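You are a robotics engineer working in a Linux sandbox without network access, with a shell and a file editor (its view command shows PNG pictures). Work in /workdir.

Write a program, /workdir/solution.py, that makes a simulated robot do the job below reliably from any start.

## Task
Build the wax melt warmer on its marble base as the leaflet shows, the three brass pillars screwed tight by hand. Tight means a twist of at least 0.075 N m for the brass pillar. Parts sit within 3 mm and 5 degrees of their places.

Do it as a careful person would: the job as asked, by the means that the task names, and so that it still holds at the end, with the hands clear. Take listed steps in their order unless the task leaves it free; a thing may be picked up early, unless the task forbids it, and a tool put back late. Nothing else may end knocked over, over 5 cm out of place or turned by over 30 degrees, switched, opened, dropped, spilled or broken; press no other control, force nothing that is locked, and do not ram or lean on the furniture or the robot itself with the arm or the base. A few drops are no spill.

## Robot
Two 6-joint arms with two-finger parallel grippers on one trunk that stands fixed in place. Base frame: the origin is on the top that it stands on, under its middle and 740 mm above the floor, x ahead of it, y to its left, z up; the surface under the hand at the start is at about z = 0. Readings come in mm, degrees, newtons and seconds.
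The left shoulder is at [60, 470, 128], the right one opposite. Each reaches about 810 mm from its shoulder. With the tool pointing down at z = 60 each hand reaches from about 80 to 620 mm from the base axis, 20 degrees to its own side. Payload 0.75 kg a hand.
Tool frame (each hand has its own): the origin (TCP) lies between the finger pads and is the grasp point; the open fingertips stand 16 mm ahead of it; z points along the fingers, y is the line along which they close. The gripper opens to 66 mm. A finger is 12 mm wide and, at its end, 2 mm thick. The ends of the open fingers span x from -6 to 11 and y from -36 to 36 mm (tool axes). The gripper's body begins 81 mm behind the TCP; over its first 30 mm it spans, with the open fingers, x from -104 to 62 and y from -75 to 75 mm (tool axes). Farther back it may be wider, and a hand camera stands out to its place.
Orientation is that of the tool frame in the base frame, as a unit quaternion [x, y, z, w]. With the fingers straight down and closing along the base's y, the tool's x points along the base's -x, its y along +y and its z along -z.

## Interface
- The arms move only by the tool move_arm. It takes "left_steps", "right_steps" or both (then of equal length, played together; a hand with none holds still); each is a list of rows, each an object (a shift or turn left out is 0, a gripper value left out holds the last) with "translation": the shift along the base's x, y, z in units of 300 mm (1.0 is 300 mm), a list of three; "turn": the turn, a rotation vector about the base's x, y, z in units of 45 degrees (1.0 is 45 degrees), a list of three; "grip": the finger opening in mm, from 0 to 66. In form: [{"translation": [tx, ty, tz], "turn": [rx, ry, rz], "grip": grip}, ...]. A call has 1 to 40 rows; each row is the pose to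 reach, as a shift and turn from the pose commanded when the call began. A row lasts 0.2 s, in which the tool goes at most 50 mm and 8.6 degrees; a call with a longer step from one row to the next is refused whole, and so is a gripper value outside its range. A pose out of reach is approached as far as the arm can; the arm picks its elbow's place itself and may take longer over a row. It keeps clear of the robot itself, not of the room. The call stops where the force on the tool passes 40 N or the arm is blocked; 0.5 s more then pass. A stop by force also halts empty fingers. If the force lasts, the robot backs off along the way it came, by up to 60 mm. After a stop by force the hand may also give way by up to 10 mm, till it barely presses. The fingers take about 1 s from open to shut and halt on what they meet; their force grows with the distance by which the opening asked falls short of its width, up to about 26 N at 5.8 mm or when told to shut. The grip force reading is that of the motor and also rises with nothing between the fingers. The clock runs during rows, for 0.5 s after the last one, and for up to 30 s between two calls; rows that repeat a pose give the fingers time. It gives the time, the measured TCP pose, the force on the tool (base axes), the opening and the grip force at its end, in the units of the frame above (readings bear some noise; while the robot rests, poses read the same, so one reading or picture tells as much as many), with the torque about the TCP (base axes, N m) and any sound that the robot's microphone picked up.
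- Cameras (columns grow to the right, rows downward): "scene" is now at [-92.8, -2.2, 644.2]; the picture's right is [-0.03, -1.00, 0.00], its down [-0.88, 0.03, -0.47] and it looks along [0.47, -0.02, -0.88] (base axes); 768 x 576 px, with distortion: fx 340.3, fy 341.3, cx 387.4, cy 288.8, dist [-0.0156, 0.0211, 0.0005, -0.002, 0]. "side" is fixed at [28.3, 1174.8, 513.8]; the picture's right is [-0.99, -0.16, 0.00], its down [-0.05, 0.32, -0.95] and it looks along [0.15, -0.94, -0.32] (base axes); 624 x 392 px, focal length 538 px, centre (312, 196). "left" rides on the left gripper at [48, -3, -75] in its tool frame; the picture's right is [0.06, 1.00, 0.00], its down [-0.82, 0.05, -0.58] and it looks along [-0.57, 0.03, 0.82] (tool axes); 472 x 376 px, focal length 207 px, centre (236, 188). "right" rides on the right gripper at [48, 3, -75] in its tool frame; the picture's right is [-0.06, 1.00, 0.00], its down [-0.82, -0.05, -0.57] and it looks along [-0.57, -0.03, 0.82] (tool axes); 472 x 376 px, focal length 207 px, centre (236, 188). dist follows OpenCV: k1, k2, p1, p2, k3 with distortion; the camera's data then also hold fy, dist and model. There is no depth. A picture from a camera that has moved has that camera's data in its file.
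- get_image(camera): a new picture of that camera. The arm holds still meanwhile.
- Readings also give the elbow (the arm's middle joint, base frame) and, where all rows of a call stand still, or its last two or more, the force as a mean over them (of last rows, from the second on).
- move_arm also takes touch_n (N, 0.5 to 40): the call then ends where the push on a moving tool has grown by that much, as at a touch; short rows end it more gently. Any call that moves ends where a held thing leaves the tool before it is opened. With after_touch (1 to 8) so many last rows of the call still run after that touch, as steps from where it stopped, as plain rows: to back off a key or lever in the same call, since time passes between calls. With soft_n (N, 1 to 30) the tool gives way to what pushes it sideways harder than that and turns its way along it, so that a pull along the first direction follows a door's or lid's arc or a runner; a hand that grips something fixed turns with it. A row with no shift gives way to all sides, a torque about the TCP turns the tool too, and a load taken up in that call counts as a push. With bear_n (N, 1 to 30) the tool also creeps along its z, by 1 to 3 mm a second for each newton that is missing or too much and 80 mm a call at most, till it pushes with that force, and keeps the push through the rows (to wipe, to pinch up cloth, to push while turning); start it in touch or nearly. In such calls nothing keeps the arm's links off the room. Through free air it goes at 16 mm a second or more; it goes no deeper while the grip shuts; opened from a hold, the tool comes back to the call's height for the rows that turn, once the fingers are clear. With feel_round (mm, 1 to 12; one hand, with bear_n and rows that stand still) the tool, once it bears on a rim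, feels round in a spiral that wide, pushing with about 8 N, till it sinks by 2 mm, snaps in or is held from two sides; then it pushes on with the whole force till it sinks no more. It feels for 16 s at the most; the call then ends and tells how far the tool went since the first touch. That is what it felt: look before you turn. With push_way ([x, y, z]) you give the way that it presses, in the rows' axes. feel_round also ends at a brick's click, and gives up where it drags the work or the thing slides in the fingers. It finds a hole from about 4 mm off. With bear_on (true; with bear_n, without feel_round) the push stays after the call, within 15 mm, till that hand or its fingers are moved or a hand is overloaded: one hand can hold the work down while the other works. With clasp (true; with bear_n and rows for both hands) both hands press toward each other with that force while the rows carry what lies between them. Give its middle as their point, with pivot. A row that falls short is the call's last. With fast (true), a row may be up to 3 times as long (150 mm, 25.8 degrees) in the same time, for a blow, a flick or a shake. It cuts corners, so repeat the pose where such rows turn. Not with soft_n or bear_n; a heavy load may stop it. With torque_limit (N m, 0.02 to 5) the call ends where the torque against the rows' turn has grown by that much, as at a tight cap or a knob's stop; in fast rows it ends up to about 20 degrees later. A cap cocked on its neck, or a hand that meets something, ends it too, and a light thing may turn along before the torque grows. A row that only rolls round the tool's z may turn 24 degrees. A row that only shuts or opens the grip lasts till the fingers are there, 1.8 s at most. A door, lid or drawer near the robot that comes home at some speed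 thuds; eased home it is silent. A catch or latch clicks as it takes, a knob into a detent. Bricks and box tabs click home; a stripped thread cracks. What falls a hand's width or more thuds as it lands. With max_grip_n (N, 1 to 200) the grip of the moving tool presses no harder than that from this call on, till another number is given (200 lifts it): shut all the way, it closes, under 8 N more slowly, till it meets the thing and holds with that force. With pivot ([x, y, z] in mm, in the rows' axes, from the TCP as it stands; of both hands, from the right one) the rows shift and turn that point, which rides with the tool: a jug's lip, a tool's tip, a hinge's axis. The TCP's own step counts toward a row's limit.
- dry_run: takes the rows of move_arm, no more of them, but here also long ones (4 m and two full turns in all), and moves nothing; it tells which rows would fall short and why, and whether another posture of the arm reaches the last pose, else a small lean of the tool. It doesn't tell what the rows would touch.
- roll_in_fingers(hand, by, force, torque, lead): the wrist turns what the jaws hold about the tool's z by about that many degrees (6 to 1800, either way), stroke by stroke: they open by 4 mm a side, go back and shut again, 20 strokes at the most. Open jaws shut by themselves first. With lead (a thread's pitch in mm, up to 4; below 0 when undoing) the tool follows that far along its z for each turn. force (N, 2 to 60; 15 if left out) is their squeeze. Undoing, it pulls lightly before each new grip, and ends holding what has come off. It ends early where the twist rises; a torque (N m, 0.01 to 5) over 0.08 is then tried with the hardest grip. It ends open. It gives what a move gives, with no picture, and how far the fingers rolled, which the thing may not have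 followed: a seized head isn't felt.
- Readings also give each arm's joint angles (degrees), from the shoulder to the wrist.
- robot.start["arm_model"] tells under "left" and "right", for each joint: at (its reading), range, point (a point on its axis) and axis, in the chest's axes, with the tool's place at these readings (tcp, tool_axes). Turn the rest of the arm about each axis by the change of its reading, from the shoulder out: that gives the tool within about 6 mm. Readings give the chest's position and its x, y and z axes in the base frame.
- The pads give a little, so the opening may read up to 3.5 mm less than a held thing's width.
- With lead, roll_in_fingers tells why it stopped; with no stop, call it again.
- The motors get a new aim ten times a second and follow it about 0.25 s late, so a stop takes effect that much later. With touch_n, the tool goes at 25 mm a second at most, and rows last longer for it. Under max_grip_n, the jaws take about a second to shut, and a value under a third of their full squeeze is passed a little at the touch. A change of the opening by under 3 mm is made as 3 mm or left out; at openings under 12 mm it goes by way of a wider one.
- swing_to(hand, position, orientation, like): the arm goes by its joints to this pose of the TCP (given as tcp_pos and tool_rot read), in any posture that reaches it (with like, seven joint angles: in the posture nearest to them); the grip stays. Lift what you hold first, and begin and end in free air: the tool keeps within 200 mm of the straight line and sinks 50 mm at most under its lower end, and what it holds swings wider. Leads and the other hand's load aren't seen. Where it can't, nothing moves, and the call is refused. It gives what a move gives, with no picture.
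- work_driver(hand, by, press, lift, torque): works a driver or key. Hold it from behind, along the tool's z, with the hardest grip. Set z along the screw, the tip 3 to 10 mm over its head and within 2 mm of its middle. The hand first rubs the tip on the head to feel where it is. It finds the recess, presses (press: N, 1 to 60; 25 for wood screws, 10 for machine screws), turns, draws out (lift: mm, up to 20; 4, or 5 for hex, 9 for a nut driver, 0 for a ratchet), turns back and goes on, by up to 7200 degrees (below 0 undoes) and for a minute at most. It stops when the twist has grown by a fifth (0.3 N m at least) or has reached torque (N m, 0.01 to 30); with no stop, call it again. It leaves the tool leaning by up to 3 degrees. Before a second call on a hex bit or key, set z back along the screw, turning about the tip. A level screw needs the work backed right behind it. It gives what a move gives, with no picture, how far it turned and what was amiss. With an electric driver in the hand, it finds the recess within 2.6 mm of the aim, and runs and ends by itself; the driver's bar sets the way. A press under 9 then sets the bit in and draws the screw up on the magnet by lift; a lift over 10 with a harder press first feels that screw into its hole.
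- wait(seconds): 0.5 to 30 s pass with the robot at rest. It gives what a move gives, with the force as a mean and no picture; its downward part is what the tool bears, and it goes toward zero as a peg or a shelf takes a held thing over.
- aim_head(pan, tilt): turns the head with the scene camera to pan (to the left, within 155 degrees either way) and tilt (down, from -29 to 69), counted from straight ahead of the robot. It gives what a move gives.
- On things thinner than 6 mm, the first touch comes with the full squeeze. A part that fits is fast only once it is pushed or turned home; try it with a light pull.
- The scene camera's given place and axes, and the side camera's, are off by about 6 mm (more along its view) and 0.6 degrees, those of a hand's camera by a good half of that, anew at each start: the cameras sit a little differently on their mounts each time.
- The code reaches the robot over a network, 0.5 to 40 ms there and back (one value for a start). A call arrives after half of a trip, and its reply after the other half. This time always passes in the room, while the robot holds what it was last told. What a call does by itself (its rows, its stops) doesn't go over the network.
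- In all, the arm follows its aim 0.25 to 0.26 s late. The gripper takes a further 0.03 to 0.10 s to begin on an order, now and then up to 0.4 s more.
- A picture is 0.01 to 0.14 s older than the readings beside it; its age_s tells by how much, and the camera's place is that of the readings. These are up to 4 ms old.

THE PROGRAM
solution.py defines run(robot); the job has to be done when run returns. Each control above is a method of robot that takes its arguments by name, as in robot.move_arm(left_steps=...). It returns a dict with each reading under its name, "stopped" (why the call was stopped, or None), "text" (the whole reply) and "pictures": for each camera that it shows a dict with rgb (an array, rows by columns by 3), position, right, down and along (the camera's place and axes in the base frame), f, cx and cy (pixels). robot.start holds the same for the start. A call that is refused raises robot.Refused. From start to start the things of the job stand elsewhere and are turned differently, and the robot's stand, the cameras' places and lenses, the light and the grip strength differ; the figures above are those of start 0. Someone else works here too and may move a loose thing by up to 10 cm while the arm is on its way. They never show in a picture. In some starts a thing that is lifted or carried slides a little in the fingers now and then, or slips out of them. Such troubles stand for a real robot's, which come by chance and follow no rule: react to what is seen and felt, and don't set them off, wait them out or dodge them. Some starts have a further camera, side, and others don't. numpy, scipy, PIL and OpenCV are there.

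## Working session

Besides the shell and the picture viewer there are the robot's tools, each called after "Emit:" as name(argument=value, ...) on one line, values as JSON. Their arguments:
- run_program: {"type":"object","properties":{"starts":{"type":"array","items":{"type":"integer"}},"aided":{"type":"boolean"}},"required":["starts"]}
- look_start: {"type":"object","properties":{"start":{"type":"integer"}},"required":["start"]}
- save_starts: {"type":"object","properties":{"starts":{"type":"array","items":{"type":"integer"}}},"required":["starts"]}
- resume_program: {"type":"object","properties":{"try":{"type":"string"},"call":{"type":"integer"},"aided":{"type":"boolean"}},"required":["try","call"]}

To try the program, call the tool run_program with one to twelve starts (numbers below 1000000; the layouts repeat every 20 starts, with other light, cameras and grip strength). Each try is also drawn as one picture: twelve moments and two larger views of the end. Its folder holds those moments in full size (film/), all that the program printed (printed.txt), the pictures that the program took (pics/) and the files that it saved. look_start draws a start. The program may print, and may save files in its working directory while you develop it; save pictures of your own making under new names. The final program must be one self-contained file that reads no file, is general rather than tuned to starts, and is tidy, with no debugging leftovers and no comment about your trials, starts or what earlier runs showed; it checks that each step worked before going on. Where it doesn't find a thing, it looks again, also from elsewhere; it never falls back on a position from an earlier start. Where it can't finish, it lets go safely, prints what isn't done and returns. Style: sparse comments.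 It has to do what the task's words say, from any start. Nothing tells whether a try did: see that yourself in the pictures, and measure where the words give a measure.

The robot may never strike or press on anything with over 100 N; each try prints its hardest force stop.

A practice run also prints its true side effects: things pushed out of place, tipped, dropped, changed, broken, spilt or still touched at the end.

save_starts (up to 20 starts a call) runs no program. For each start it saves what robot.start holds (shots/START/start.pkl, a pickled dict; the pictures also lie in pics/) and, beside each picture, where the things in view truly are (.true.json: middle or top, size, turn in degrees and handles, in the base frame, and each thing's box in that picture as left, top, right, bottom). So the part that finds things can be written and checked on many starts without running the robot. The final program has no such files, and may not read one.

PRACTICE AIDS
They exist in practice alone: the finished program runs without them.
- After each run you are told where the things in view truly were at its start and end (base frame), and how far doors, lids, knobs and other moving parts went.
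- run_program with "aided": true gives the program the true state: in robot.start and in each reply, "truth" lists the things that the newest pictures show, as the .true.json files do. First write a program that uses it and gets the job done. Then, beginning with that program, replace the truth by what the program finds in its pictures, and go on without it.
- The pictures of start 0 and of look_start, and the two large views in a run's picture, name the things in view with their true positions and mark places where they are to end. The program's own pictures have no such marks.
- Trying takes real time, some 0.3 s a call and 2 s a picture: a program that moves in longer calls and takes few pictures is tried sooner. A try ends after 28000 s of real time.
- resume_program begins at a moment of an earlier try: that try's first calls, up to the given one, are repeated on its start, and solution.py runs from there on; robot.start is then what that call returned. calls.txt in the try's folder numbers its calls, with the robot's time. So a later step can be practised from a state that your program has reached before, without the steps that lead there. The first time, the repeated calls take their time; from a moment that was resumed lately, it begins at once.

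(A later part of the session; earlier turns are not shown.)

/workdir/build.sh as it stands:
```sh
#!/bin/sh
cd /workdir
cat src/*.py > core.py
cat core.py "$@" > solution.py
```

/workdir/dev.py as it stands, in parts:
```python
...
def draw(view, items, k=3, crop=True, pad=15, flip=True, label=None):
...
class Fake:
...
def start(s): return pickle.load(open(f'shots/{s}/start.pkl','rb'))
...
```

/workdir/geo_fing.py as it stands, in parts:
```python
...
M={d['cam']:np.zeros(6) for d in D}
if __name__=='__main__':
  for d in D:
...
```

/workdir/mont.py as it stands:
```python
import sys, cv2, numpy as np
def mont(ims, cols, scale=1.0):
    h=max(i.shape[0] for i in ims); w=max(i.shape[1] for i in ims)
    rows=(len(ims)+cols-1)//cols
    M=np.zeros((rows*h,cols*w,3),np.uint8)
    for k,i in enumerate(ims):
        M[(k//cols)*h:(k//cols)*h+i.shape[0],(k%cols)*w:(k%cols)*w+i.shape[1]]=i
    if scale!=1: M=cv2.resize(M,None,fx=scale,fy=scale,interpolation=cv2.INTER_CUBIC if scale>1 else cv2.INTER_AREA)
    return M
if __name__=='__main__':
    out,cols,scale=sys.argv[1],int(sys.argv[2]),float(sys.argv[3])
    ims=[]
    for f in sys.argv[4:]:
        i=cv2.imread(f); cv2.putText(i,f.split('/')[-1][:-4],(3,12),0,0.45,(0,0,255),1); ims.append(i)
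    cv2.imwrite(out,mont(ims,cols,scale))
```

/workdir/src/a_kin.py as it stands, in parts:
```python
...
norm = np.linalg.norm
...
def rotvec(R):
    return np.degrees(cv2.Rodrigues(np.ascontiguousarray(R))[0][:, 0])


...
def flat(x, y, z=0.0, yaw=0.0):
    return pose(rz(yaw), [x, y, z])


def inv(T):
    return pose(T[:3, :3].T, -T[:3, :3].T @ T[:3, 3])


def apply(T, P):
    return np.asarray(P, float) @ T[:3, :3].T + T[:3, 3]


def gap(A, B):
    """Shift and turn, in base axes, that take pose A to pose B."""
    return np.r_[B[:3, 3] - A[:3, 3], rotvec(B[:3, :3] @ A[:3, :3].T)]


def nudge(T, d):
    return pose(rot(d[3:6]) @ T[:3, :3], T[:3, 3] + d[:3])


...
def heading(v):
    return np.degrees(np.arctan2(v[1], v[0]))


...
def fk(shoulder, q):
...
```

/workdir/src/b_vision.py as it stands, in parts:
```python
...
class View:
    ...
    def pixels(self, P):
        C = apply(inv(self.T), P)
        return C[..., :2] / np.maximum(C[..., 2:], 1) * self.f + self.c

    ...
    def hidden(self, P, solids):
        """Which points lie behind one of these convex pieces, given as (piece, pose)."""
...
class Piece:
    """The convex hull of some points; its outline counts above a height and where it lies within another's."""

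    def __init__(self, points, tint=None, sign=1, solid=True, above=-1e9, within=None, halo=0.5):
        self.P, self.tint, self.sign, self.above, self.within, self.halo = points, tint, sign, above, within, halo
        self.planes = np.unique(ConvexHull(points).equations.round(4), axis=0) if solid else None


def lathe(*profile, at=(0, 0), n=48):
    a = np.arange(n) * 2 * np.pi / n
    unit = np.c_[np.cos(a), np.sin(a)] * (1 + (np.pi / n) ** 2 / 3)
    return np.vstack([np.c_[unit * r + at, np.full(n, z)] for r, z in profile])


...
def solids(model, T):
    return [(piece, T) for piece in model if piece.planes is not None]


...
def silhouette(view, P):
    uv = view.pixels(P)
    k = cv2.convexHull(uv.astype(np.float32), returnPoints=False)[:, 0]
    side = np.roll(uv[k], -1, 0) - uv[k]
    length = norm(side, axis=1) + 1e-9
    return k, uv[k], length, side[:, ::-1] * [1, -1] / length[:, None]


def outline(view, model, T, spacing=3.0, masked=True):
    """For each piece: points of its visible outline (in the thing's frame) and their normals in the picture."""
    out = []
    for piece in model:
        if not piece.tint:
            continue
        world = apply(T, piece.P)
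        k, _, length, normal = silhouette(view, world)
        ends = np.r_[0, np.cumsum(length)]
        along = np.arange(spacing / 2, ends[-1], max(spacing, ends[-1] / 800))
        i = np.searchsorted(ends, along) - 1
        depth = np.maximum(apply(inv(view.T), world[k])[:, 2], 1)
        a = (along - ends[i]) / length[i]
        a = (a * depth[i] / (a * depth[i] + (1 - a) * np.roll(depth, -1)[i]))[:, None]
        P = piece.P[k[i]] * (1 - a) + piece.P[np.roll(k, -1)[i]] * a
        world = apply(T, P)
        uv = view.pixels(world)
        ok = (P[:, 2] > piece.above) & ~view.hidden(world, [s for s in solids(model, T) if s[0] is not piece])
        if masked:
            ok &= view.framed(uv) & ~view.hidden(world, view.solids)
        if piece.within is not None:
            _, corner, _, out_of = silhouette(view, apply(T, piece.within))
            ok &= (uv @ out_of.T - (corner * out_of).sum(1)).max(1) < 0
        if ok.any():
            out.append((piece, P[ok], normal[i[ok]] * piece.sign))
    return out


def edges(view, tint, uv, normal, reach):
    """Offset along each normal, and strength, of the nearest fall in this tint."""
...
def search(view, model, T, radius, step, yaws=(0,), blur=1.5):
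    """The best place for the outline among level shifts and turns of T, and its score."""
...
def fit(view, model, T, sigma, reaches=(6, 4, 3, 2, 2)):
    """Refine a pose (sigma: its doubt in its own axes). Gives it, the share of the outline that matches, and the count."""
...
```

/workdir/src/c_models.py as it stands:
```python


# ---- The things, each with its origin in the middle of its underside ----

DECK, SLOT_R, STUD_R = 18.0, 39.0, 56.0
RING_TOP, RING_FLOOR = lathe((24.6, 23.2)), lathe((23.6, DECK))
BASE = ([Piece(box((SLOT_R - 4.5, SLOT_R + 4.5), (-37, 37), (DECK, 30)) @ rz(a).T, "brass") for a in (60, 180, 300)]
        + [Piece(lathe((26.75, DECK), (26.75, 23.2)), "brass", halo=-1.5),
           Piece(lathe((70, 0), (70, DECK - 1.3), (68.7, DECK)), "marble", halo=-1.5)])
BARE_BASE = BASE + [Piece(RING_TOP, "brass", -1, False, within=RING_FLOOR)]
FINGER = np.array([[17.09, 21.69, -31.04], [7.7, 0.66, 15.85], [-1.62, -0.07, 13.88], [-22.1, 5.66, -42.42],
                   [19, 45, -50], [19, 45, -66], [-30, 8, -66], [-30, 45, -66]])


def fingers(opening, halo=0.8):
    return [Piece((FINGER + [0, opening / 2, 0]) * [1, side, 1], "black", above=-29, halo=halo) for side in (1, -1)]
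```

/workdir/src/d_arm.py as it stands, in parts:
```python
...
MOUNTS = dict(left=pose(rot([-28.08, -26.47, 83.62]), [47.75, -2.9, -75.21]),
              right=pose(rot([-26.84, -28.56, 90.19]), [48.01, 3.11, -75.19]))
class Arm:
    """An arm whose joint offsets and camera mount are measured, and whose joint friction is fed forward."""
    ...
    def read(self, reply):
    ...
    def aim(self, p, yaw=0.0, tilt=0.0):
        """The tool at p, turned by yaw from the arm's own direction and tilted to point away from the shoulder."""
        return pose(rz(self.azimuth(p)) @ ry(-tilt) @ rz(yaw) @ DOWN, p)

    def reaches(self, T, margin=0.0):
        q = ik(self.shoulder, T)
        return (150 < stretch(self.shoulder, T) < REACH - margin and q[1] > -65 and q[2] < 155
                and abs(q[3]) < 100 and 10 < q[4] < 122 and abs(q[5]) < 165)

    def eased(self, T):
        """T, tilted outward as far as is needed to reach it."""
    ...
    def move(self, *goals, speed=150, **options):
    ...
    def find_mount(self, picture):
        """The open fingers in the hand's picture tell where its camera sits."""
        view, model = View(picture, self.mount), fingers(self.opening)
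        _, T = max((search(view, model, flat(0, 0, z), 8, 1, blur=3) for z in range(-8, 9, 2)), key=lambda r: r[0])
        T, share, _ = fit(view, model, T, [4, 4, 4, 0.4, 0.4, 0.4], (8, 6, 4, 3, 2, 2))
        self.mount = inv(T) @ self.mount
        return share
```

View /workdir/v/a.png

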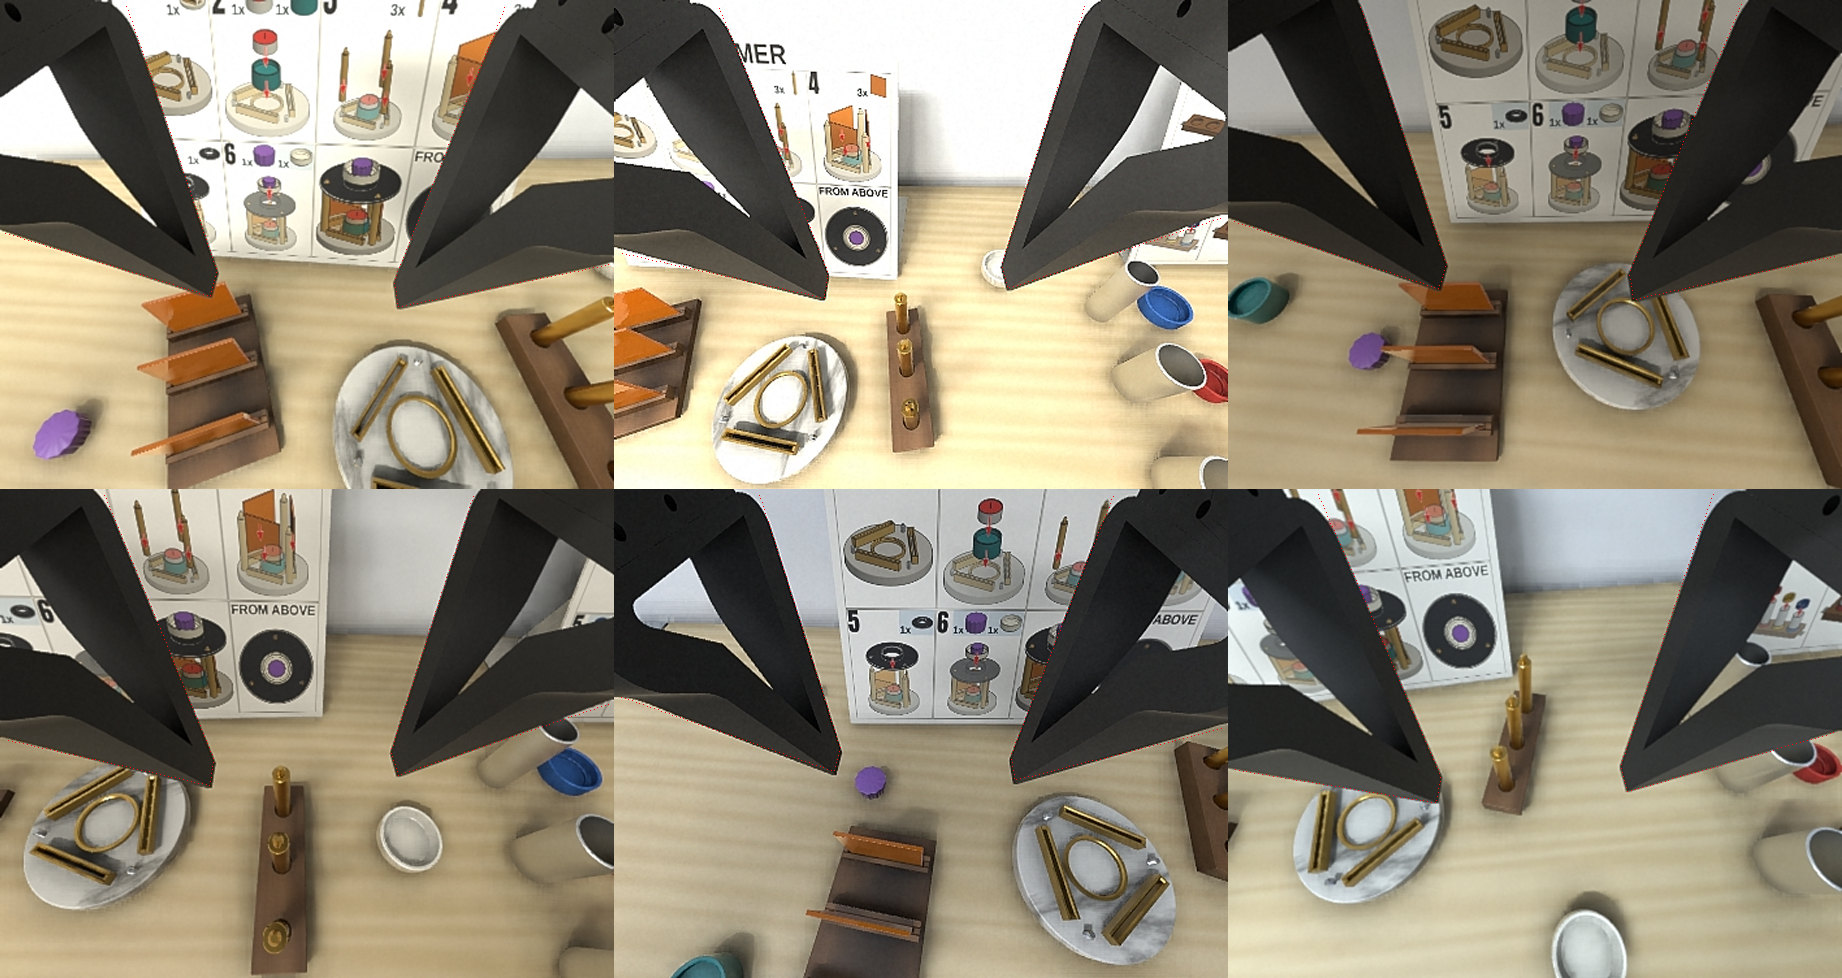

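```bash
cd /workdir && python - <<'EOF'
import re
p='src/b_vision.py'; s=open(p).read()
s=s.replace('''    """The convex hull of some points; its outline counts above a height and where it lies within another's."""

    def __init__(self, points, tint=None, sign=1, solid=True, above=-1e9, within=None, halo=0.5):
        self.P, self.tint, self.sign, self.above, self.within, self.halo = points, tint, sign, above, within, halo
''','''    """The convex hull of some points. Its outline counts where keep says so and where it lies within another's."""

    def __init__(self, points, tint=None, sign=1, solid=True, keep=None, within=None, halo=0.5):
        self.P, self.tint, self.sign, self.keep, self.within, self.halo = points, tint, sign, keep, within, halo
''')
s=s.replace('''        ok = (P[:, 2] > piece.above) & ~view.hidden(world, [s for s in solids(model, T) if s[0] is not piece])
''','''        ok = ~view.hidden(world, [s for s in solids(model, T) if s[0] is not piece])
        if piece.keep:
            ok &= piece.keep(*P.T)
''')
open(p,'w').write(s)
p='src/c_models.py'; s=open(p).read()
s=s[:s.index('FINGER =')]+'''FINGER = np.array([[17.09, 21.69, -31.04], [7.7, 0.66, 15.85], [-1.62, -0.07, 13.88], [-22.1, 5.66, -42.42],
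                   [19, 45, -50], [19, 45, -66], [-30, 8, -66], [-30, 45, -66]])


def fingers(opening):
    return [Piece((FINGER + [0, opening / 2, 0]) * [1, side, 1], halo=1.0) for side in (1, -1)]


def finger_edges(opening):
    return [Piece(piece.P[:4], "black", solid=False, keep=lambda x, y, z: (z > -19) | ((x < -10) & (z > -38)))
            for piece in fingers(opening)]
'''
open(p,'w').write(s)
p='src/d_arm.py'; s=open(p).read()
s=s.replace("view, model = View(picture, self.mount), fingers(self.opening)","view, model = View(picture, self.mount), finger_edges(self.opening)")
open(p,'w').write(s)
EOF
./build.sh /dev/null
cat > t1.py <<'EOF'
from dev import *
ims=[];D=[]
for s in range(20):
    st=start(s)
    for h in ('left','right'):
        a=Arm(Fake(st),h); t=time.time(); sh=a.find_mount(st['pictures'][h])
        D.append(np.r_[sh,gap(MOUNTS[h],a.mount)])
        if s in (0,3,7):
            v=View(st['pictures'][h],a.mount); m=finger_edges(66)
            ims.append(draw(v,[(m,np.eye(4))],k=1.3,crop=False))
D=np.array(D); print(D[:4],D.mean(0),D.std(0),D[:,0].min())
cv2.imwrite('v/a.png',mont(ims,3))
EOF
python t1.py
```

```text
[[ 0.89 -1.71 -1.53 -0.53 -0.27 -0.12 -0.29]
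 [ 0.96  1.37 -1.48 -1.    0.31 -0.16 -0.04]
 [ 0.9  -0.77 -2.35 -0.35 -0.29 -0.02 -0.09]
 [ 0.98  4.62 -3.02 -5.91  0.36  0.19  0.19]] [ 0.96  0.03 -0.21 -0.03 -0.03  0.    0.02] [0.05 3.04 1.81 2.77 0.2  0.16 0.26] 0.7103448275862069
```

```bash
cd /workdir && cat > e1.py <<'EOF'
import pickle
LOG=[]
def run(robot):
    np.set_printoptions(suppress=True,linewidth=200,precision=2)
    L,R=Arm(robot,'left'),Arm(robot,'right')
    for a in (L,R): a.find_mount(robot.start['pictures'][a.side])
    tr={t['name']:t for t in robot.start['truth']}
    def pic(a,tag):
        o=robot.get_image(camera=a.side)
        LOG.append(dict(side=a.side,tag=tag,q=a.q.copy(),opening=a.opening,pic=o['pictures'][a.side],mount=a.mount))
    def at(a,p,local,yaw=0,tilt=0):
        T=a.aim(np.array(p,float),yaw,tilt); T[:3,3]-=T[:3,:3]@local
        return T
    def high(a,T):
        T=T.copy(); T[2,3]=max(T[2,3],170); return a.eased(T)
    def tour(a,name,p,views):
        first=True
        for local,yaw,tilt in views:
            T=at(a,p,local,yaw,tilt)
            if not a.reaches(T): print('skip',name,local,yaw,tilt); continue
            if first: a.move(high(a,a.T),high(a,T),T)
            else: a.move(T)
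            first=False
            pic(a,name)
    R.move(R.aim(np.array([250,-420,250.])))
    b=np.array(tr['marble warmer base']['centre'],float)
    bv=[((0,0,150),y,0) for y in (0,-70,-140,0,70,140)]+[((-20,0,110),0,0),((-100,0,140),0,0),((0,0,190),0,20),((0,0,130),0,15),((-30,40,130),0,0),((-30,-40,130),0,0)]
    small=[((0,0,90),0,0),((0,0,50),0,0),((0,0,50),70,0),((0,0,50),-70,0),((-50,0,50),0,0)]
    C=lambda n:tr[n]['centre']
    tour(L,'base',b,bv)
    tour(L,'light',C('red night light'),small+[((-70,0,40),0,0)])
    tour(L,'holder',C('teal tealight holder'),small+[((-50,0,50),60,0),((-70,0,40),60,0)])
    tour(L,'wax',C('purple wax melt'),small[:2]+[((-50,0,50),0,0),((-70,0,30),0,0),((-30,0,50),0,25)])
    st=np.array(C('pane stand'),float); st[2]=50
    tour(L,'stand',st,[((0,0,120),0,0),((0,0,120),60,0),((0,0,120),-60,0),((0,0,80),-25,0),((0,0,80),65,0),((-60,0,80),0,0),((-110,0,60),0,0),((-110,0,60),65,0),((-100,0,70),-25,0),((-100,0,70),-25,20)])
    L.move(high(L,L.T),L.aim(np.array([250,420,250.])))
    tour(R,'base',b,bv)
    bl=np.array(C('pillar block'),float); bl[2]=70
    tour(R,'block',bl,[((0,0,120),0,0),((0,0,120),60,0),((0,0,120),-60,0),((0,0,85),40,0),((-60,0,85),40,0),((-110,0,80),40,0),((-110,0,80),-40,0),((-50,0,80),40,20),((-90,0,60),30,25)])
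    tour(R,'dish',C('white melt dish'),small+[((-70,0,40),-10,0)])
    tour(R,'plate',C('black top plate'),[((0,0,140),0,0),((0,0,100),0,0),((0,0,100),70,0),((0,0,100),-70,0),((0,0,60),0,0),((-60,0,60),-90,0),((-90,0,60),-90,0)])
    R.move(high(R,R.T),R.aim(np.array([250,-420,250.])))
    pickle.dump(LOG,open('log.pkl','wb'))
EOF
./build.sh e1.py
```

```text
(no output)
```

Emit:
run_program(starts=[0], aided=true)

```text
start 0: the program ran to its end; ended at 279 s after 154 calls; force stops 0; side effects: none; picture: runs/008_start0/film.png
truly, at the start (base frame, mm): marble warmer base middle [308.0, -23.0, 15.0], turned -100.0 degrees; teal tealight holder middle [176.0, 288.0, 13.0], turned 151.0 degrees; red night light middle [179.0, -16.0, 11.0], turned -87.0 degrees; amber pane middle [302.0, 141.0, 48.0], turned -72.0 degrees; amber pane middle [350.0, 157.0, 48.0], turned -72.0 degrees; amber pane middle [397.0, 173.0, 48.0], turned -72.0 degrees; black top plate middle [121.0, -243.0, 9.0], turned -70.0 degrees; white melt dish middle [482.0, -301.0, 11.0], turned -11.0 degrees; purple wax melt middle [301.0, 278.0, 10.0], turned 155.0 degrees; brass pillar middle [286.0, -165.0, 59.0], turned -84.0 degrees; brass pillar middle [336.0, -159.0, 59.0], turned -84.0 degrees; brass pillar middle [386.0, -154.0, 59.0], turned -84.0 degrees; pane stand middle [350.0, 157.0, 12.0], turned -72.0 degrees; warmer leaflet middle [578.0, 63.0, 133.0], turned -94.0 degrees; pillar block middle [336.0, -159.0, 11.0], turned -84.0 degrees; medium mould tube middle [323.0, -430.0, 40.0], turned -90.0 degrees
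truly, at the end (base frame, mm): marble warmer base middle [308.0, -23.0, 15.0], turned -100.0 degrees; teal tealight holder middle [176.0, 288.0, 13.0], turned 151.0 degrees; red night light middle [179.0, -16.0, 11.0], turned -87.0 degrees; amber pane middle [302.0, 141.0, 48.0], turned -72.0 degrees; amber pane middle [350.0, 157.0, 48.0], turned -72.0 degrees; amber pane middle [397.0, 173.0, 48.0], turned -72.0 degrees; black top plate middle [121.0, -243.0, 9.0], turned -70.0 degrees; white melt dish middle [482.0, -301.0, 11.0], turned -11.0 degrees; purple wax melt middle [301.0, 278.0, 10.0], turned 155.0 degrees; brass pillar middle [286.0, -165.0, 59.0], turned -84.0 degrees; brass pillar middle [336.0, -159.0, 59.0], turned -84.0 degrees; brass pillar middle [386.0, -154.0, 59.0], turned -84.0 degrees; wide mould tube middle [228.0, -430.0, 31.0], turned -90.0 degrees; pillar block middle [336.0, -159.0, 11.0], turned -84.0 degrees; medium mould tube middle [323.0, -430.0, 40.0], turned -90.0 degrees; red mould foot middle [323.0, -520.0, 10.0], turned -90.0 degrees
skip base (0, 0, 150) 0 0
skip base (0, 0, 150) -70 0
skip base (0, 0, 150) -140 0
skip base (0, 0, 150) 0 0
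skip base (0, 0, 150) 70 0
skip base (0, 0, 150) 140 0
```

```bash
cd /workdir && cat > t2.py <<'EOF'
from dev import *
import sys
L=pickle.load(open('runs/008_start0/log.pkl','rb'))
for name,tags in (('a',('light','holder','wax','dish')),('b',('stand','block')),('c',('plate',))):
    ims=[]
    for k,e in enumerate(L):
        if e['tag'] in tags:
            i=np.ascontiguousarray(e['pic']['rgb'][::-1,::-1,::-1]); cv2.putText(i,str(k),(3,12),0,0.45,(0,0,255),1); ims.append(i)
    cv2.imwrite(f'v/{name}.png',mont(ims,5 if name!='c' else 4,0.8))
EOF
python t2.py
```

```text
(no output)
```

View /workdir/v/a.png

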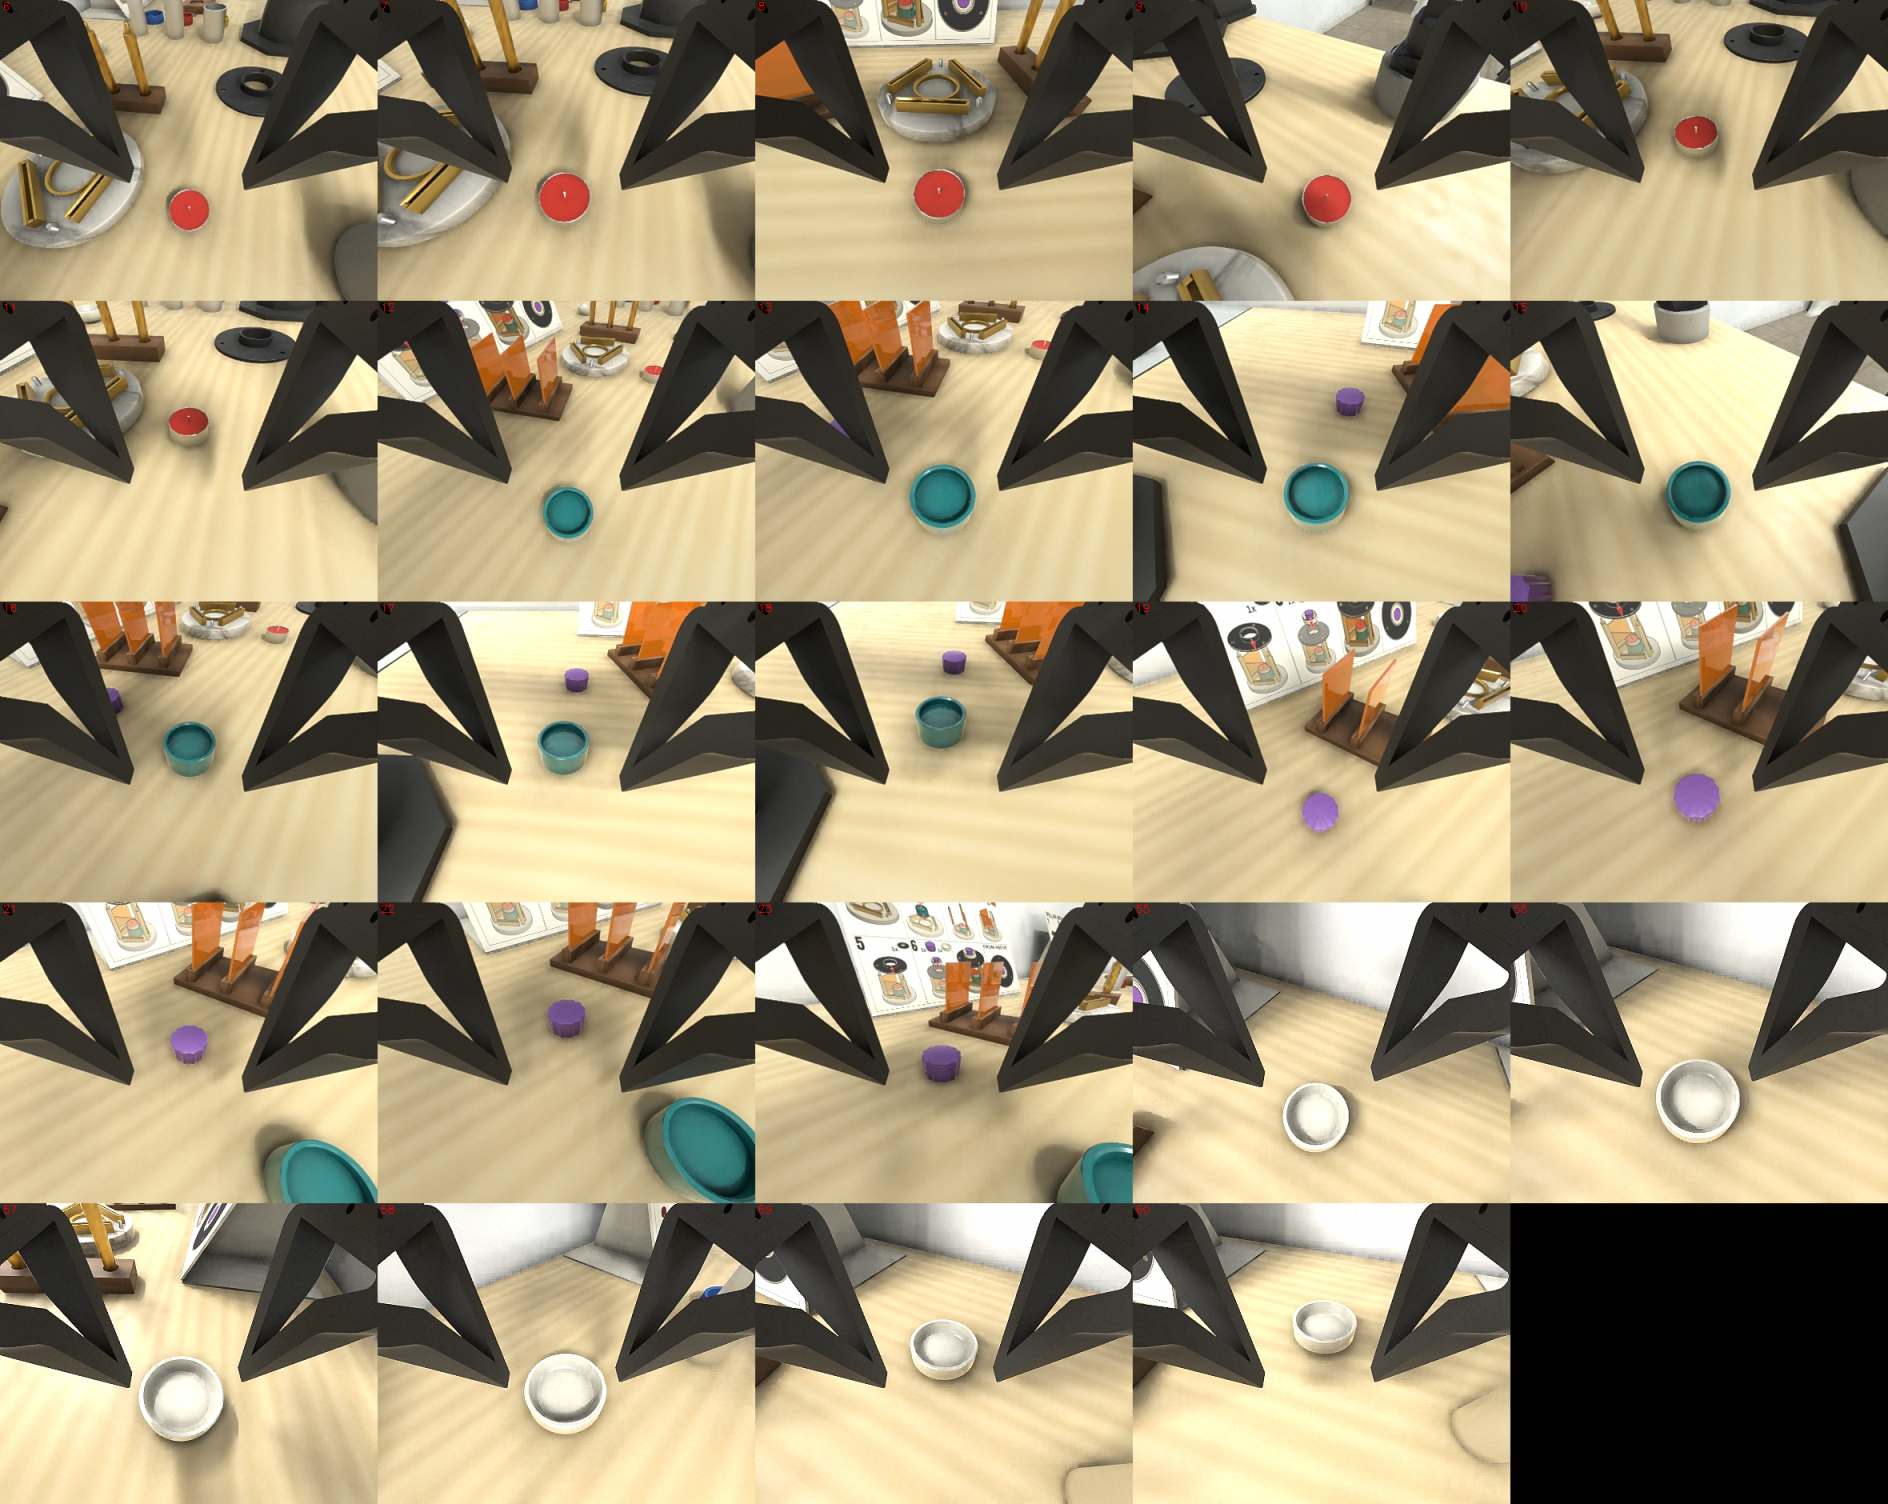

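View /workdir/v/b.png

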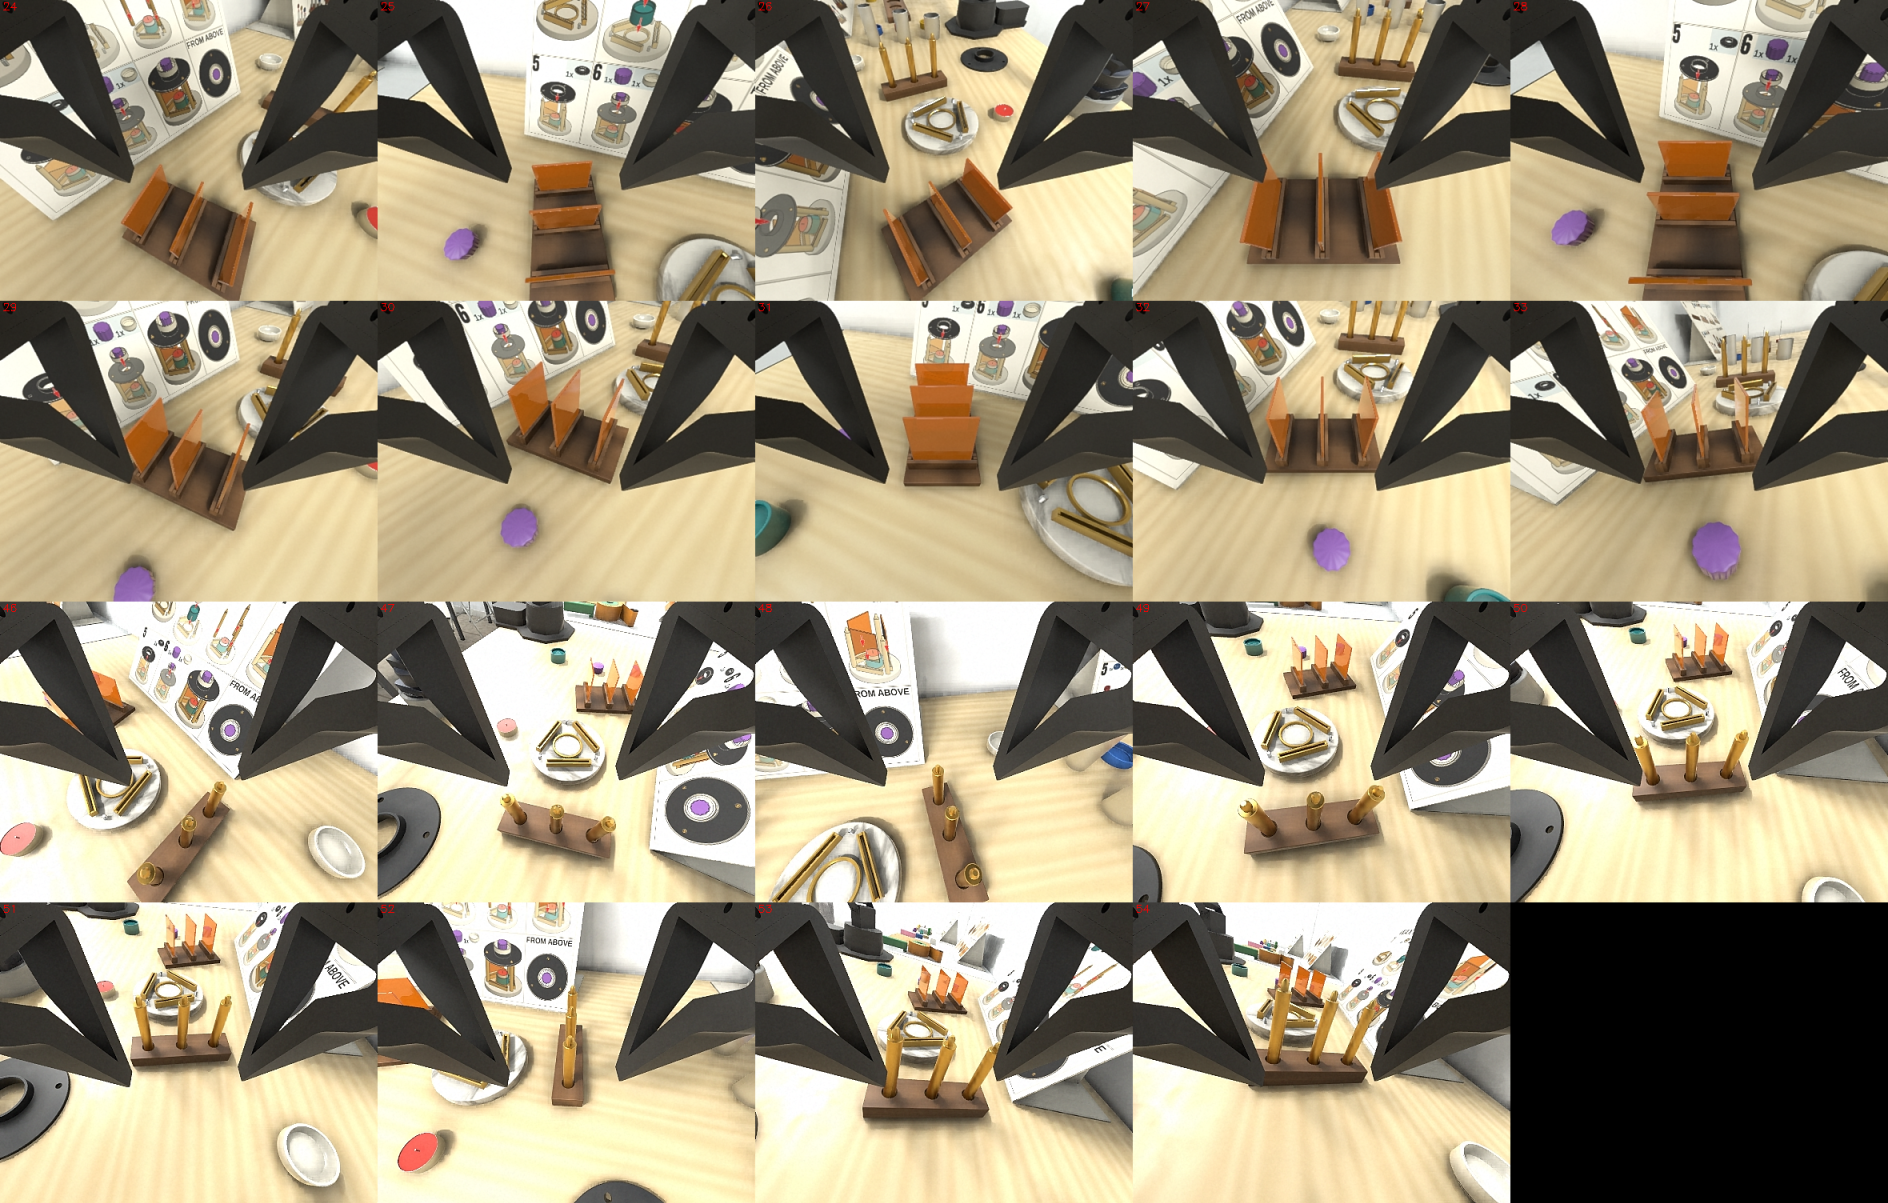

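```bash
cd /workdir && cat >> src/d_arm.py <<'EOF'

    def calibrate(self, sightings):
        """Fit the joint offsets to (joint angles, base as seen from the camera) pairs; gives the base and the worst miss."""
        mount, first = self.mount, fk(self.shoulder, sightings[-1][0] + self.offset) @ self.mount @ sightings[-1][1]
        doubt = np.array([1, 1.5, 2, 2.5, 2.5, 2.5, 0.5, 0.5, 0.5, 0.25, 0.25, 0.25])

        def misses(x):
            camera, base = nudge(mount, x[6:12]), flat(x[12], x[13], 0, x[14])
            return np.concatenate([gap(base, fk(self.shoulder, q + x[:6]) @ camera @ seen) / [0.5, 0.5, 0.8, 0.4, 0.4, 0.2]
                                   for q, seen in sightings] + [x[:12] / doubt])

        x = least_squares(misses, np.r_[self.offset, np.zeros(6), first[:2, 3], heading(first[:, 0])],
                          loss="soft_l1", f_scale=2, jac="3-point", diff_step=None, x_scale=1).x
        self.offset, self.mount = x[:6], nudge(mount, x[6:12])
        return flat(x[12], x[13], 0, x[14]), misses(x)[:-12].reshape(-1, 6)
EOF
python - <<'EOF'
p='/workdir/src/a_kin.py'; s=open(p).read()
s=s.replace('''    return np.degrees(cv2.Rodrigues(np.ascontiguousarray(R))[0][:, 0])''','''    v = np.array([R[2, 1] - R[1, 2], R[0, 2] - R[2, 0], R[1, 0] - R[0, 1]]) / 2
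    if np.trace(R) < -0.9:
        return Rotation.from_matrix(R).as_rotvec(degrees=True)
    return v * heading([(np.trace(R) - 1) / 2, norm(v)]) / max(norm(v), 1e-15)''')
open(p,'w').write(s)
p='/workdir/src/d_arm.py'; s=open(p).read()
s=s.replace(''', jac="3-point", diff_step=None, x_scale=1''','')
open(p,'w').write(s)
EOF
./build.sh e1.py
cat > geo.py <<'EOF'
from dev import *
L=pickle.load(open('runs/008_start0/log.pkl','rb'))
st=start(0); A={}
def mkview(e):
    a=A[e['side']]; T=fk(a.shoulder,e['q']+a.offset); v=View(e['pic'],T@a.mount); v.solids=solids(fingers(e['opening']),T); return v
for h in ('left','right'):
    a=A[h]=Arm(Fake(st),h); a.find_mount(st['pictures'][h]); m0=a.mount; S=[]
    for e in L:
        if e['side']==h and e['tag']=='base':
            v=mkview(e); sc,T=search(v,BASE,flat(308,-23,0,-10),45,3,(-6,-3,0,3,6))
            T,sh,n=fit(v,BARE_BASE,T,[20,20,20,5,5,5],(6,5,4,3,2,2)); S.append((e['q'],inv(v.T)@T))
            if __name__=='__main__': print(h,round(sc,2),round(sh,2),n)
    B,miss=a.calibrate(S)
    if __name__=='__main__': print(a.offset,gap(m0,a.mount),B[:3,3],heading(B[:,0]));print(miss)
def sdist(view,P,uv):
    _,c,_,n=silhouette(view,P); return (uv@n.T-(c*n).sum(1)).max(1)
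def geofit(tag,model,G,xy,yaw=0,yaws=(0,),fixed=(),rounds=4,sel=None,k=4,cols=4,out='v/a.png',prior=2.):
    V=[mkview(e) for i,e in enumerate(L) if e['tag']==tag and (sel is None or i in sel)]
    keys=[k for k in G if k not in fixed]; G0=dict(G)
    Ts=[]
    for v in V:
        sc,T=search(v,model(G),flat(*xy,0,yaw),15,1.5,yaws); T,sh,n=fit(v,model(G),T,[3,3,.5,.2,.2,3]); Ts.append(T)
    T0=flat(*np.median([T[:2,3] for T in Ts],0),0,np.median([heading(T[:,0]) for T in Ts]))
    x=np.r_[[G[k] for k in keys],np.zeros(3),np.ravel([np.r_[T[:2,3]-T0[:2,3],0] for T in Ts])]; m=len(keys)
    def unpack(x):
        return {**G,**dict(zip(keys,x[:m]))},[nudge(T0,np.r_[x[m:m+2],0,0,0,x[m+2]]+np.r_[d,0,0,0]) for d in x[m+3:].reshape(-1,3)]
    for r in range(rounds):
        Gx,Ts=unpack(x); M=model(Gx); obs=[]
        for i,(v,T) in enumerate(zip(V,Ts)):
            for p,P,n in outline(v,M,T,2):
                uv=v.pixels(apply(T,P)); off,stg=edges(v,p.tint,uv,n,4 if r==0 else 2.5); ok=stg>.05
                obs.append((i,[j for j,q in enumerate(M) if q is p][0],(uv+n*off[:,None])[ok]))
        def res(x):
            Gx,Ts=unpack(x); M=model(Gx)
            return np.concatenate([sdist(V[i],apply(Ts[i],M[j].P),uv) for i,j,uv in obs]+[(x[:m]-[G0[k] for k in keys])/prior,x[m:m+3]/20,x[m+3:]/.5*2])
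        x=least_squares(res,x,loss='cauchy',f_scale=.5,diff_step=None,max_nfev=8).x
    Gx,Ts=unpack(x); print(tag,{k:round(float(v),2) for k,v in Gx.items()},np.median(abs(res(x))).round(2),Ts[0][:3,3],heading(Ts[0][:,0]).round(1)); print(x[m+3:].reshape(-1,3).T)
    return [draw(v,[(model(Gx),T)],k=k,pad=14) for v,T in zip(V,Ts)]
EOF
python geo.py
cat > t3.py <<'EOF'
from geo import *
I=[]
I+=geofit('light',lambda G:[Piece(lathe((G['r'],G['h'])),'red',solid=False)],dict(r=18.5,h=16),(179,-16))
I+=geofit('holder',lambda G:[Piece(lathe((G['r'],G['h'])),'teal',solid=False)],dict(r=23,h=26),(176,288),sel=range(12,16))
I+=geofit('holder',lambda G:[Piece(lathe((G['r0'],0),(G['r'],3),(G['r'],G['h'])),'teal',solid=False)],dict(r=23,h=26,r0=22),(176,288),sel=range(16,19))
I+=geofit('wax',lambda G:[Piece(lathe((G['r0'],0),(G['r'],G['h']),(G['r2'],20)),'purple',solid=False)],dict(r=16,h=18,r0=15,r2=10),(301,278))
I+=geofit('dish',lambda G:[Piece(lathe((G['r'],G['h'])),'white',solid=False)],dict(r=30,h=22),(482,-301))
cv2.imwrite('v/a.png',mont(I,6,.7))
EOF
python t3.py
```

```text
left 0.73 0.95 411
left 0.69 0.95 295
left 0.78 0.96 340
left 0.7 0.94 394
left 0.75 0.92 356
left 0.65 0.99 369
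[ 0.    0.2   0.29  1.42 -1.41  2.06] [ 0.06 -0.    0.14 -0.07 -0.07  0.02] [315.39 -21.42   0.  ] -9.405070594725629
[[-0.28  0.23 -0.42  0.19  0.21 -0.23]
 [ 0.38 -0.3  -0.27  0.14  0.4   0.35]
 [ 0.42 -0.16  0.38  0.03  0.21  0.02]
 [-0.94  0.82  0.14 -0.54  0.17 -0.29]
 [ 0.03 -0.7   0.03 -0.07  0.6  -0.12]
 [ 0.31  0.12  0.36  1.25 -0.59  0.27]]
right 0.73 0.91 353
right 0.66 0.99 396
right 0.73 0.99 377
right 0.73 0.91 364
right 0.63 0.84 329
right 0.67 0.97 369
right 0.75 0.87 386
right 0.72 0.86 263
right 0.67 0.89 307
right 0.7 0.95 398
right 0.7 0.96 377
right 0.74 0.95 367
[-0.01  0.63 -0.14 -3.62 -2.86 -2.09] [ 0.3  -0.32  0.11 -0.16 -0.04  0.05] [326.23 -30.88   0.  ] -11.109091637287236
[[-0.51 -0.14  0.22  0.43 -0.06  0.93]
 [ 0.03 -0.38  0.21  0.74  1.17 -0.44]
 [-0.26  0.16  0.44  0.94 -0.07 -0.48]
 [-0.19  0.01  0.21  0.6  -0.36  1.5 ]
 [ 0.12 -0.04 -0.85 -0.69  0.77 -0.26]
 [ 0.22 -0.67  0.46  1.12  0.37 -0.79]
 [-0.1   0.29 -0.27 -1.17 -0.56  0.83]
 [ 1.17  0.77 -0.21 -0.33 -0.61 -0.24]
 [ 0.06 -0.85 -0.26 -0.43 -0.01 -0.85]
 [-0.82 -0.08  0.13 -0.75 -0.68 -0.92]
 [-0.48  0.74 -0.2  -0.71 -1.49 -0.76]
 [ 0.9   0.18 -0.16  2.01  1.42  2.89]]
light {'r': 17.92, 'h': 15.96} 0.12 [185.09 -15.31  -0.03] -2.3
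[[ 0.06  0.05 -0.27 -0.06 -0.07  0.13]
 [-0.03 -0.01  0.29 -0.2   0.05  0.  ]
 [-0.03  0.03  0.06  0.04 -0.14 -0.53]]
holder {'r': 22.41, 'h': 26.44} 0.11 [180.41 289.47   0.53] 2.0
[[ 0.72  0.07 -0.09 -0.02]
 [-0.36  0.26  0.04 -0.06]
 [ 0.53 -0.01  0.01 -0.58]]
holder {'r': 22.42, 'h': 25.34, 'r0': 21.94} 0.2 [180.13 289.91   0.84] 0.5
[[-0.03 -0.01  0.38]
 [ 0.01 -0.08  0.06]
 [ 0.84 -0.   -0.01]]
wax {'r': 16.68, 'h': 17.55, 'r0': 15.53, 'r2': 10.0} 0.32 [306.3  280.11  -0.02] 1.0
[[ 0.07 -0.55 -0.01  0.03 -0.06]
 [-0.02  0.35 -0.21 -0.62  0.11]
 [-0.02 -0.02 -0.04  0.1   0.89]]
dish {'r': 29.98, 'h': 20.56} 0.12 [ 494.56 -312.72    0.31] 3.2
[[ 0.23  0.02 -0.03 -0.17  0.05 -0.02]
 [-0.65  0.05 -0.02  0.01 -0.27  0.03]
 [ 0.31 -0.17 -0.08 -0.03  0.08  0.04]]
```

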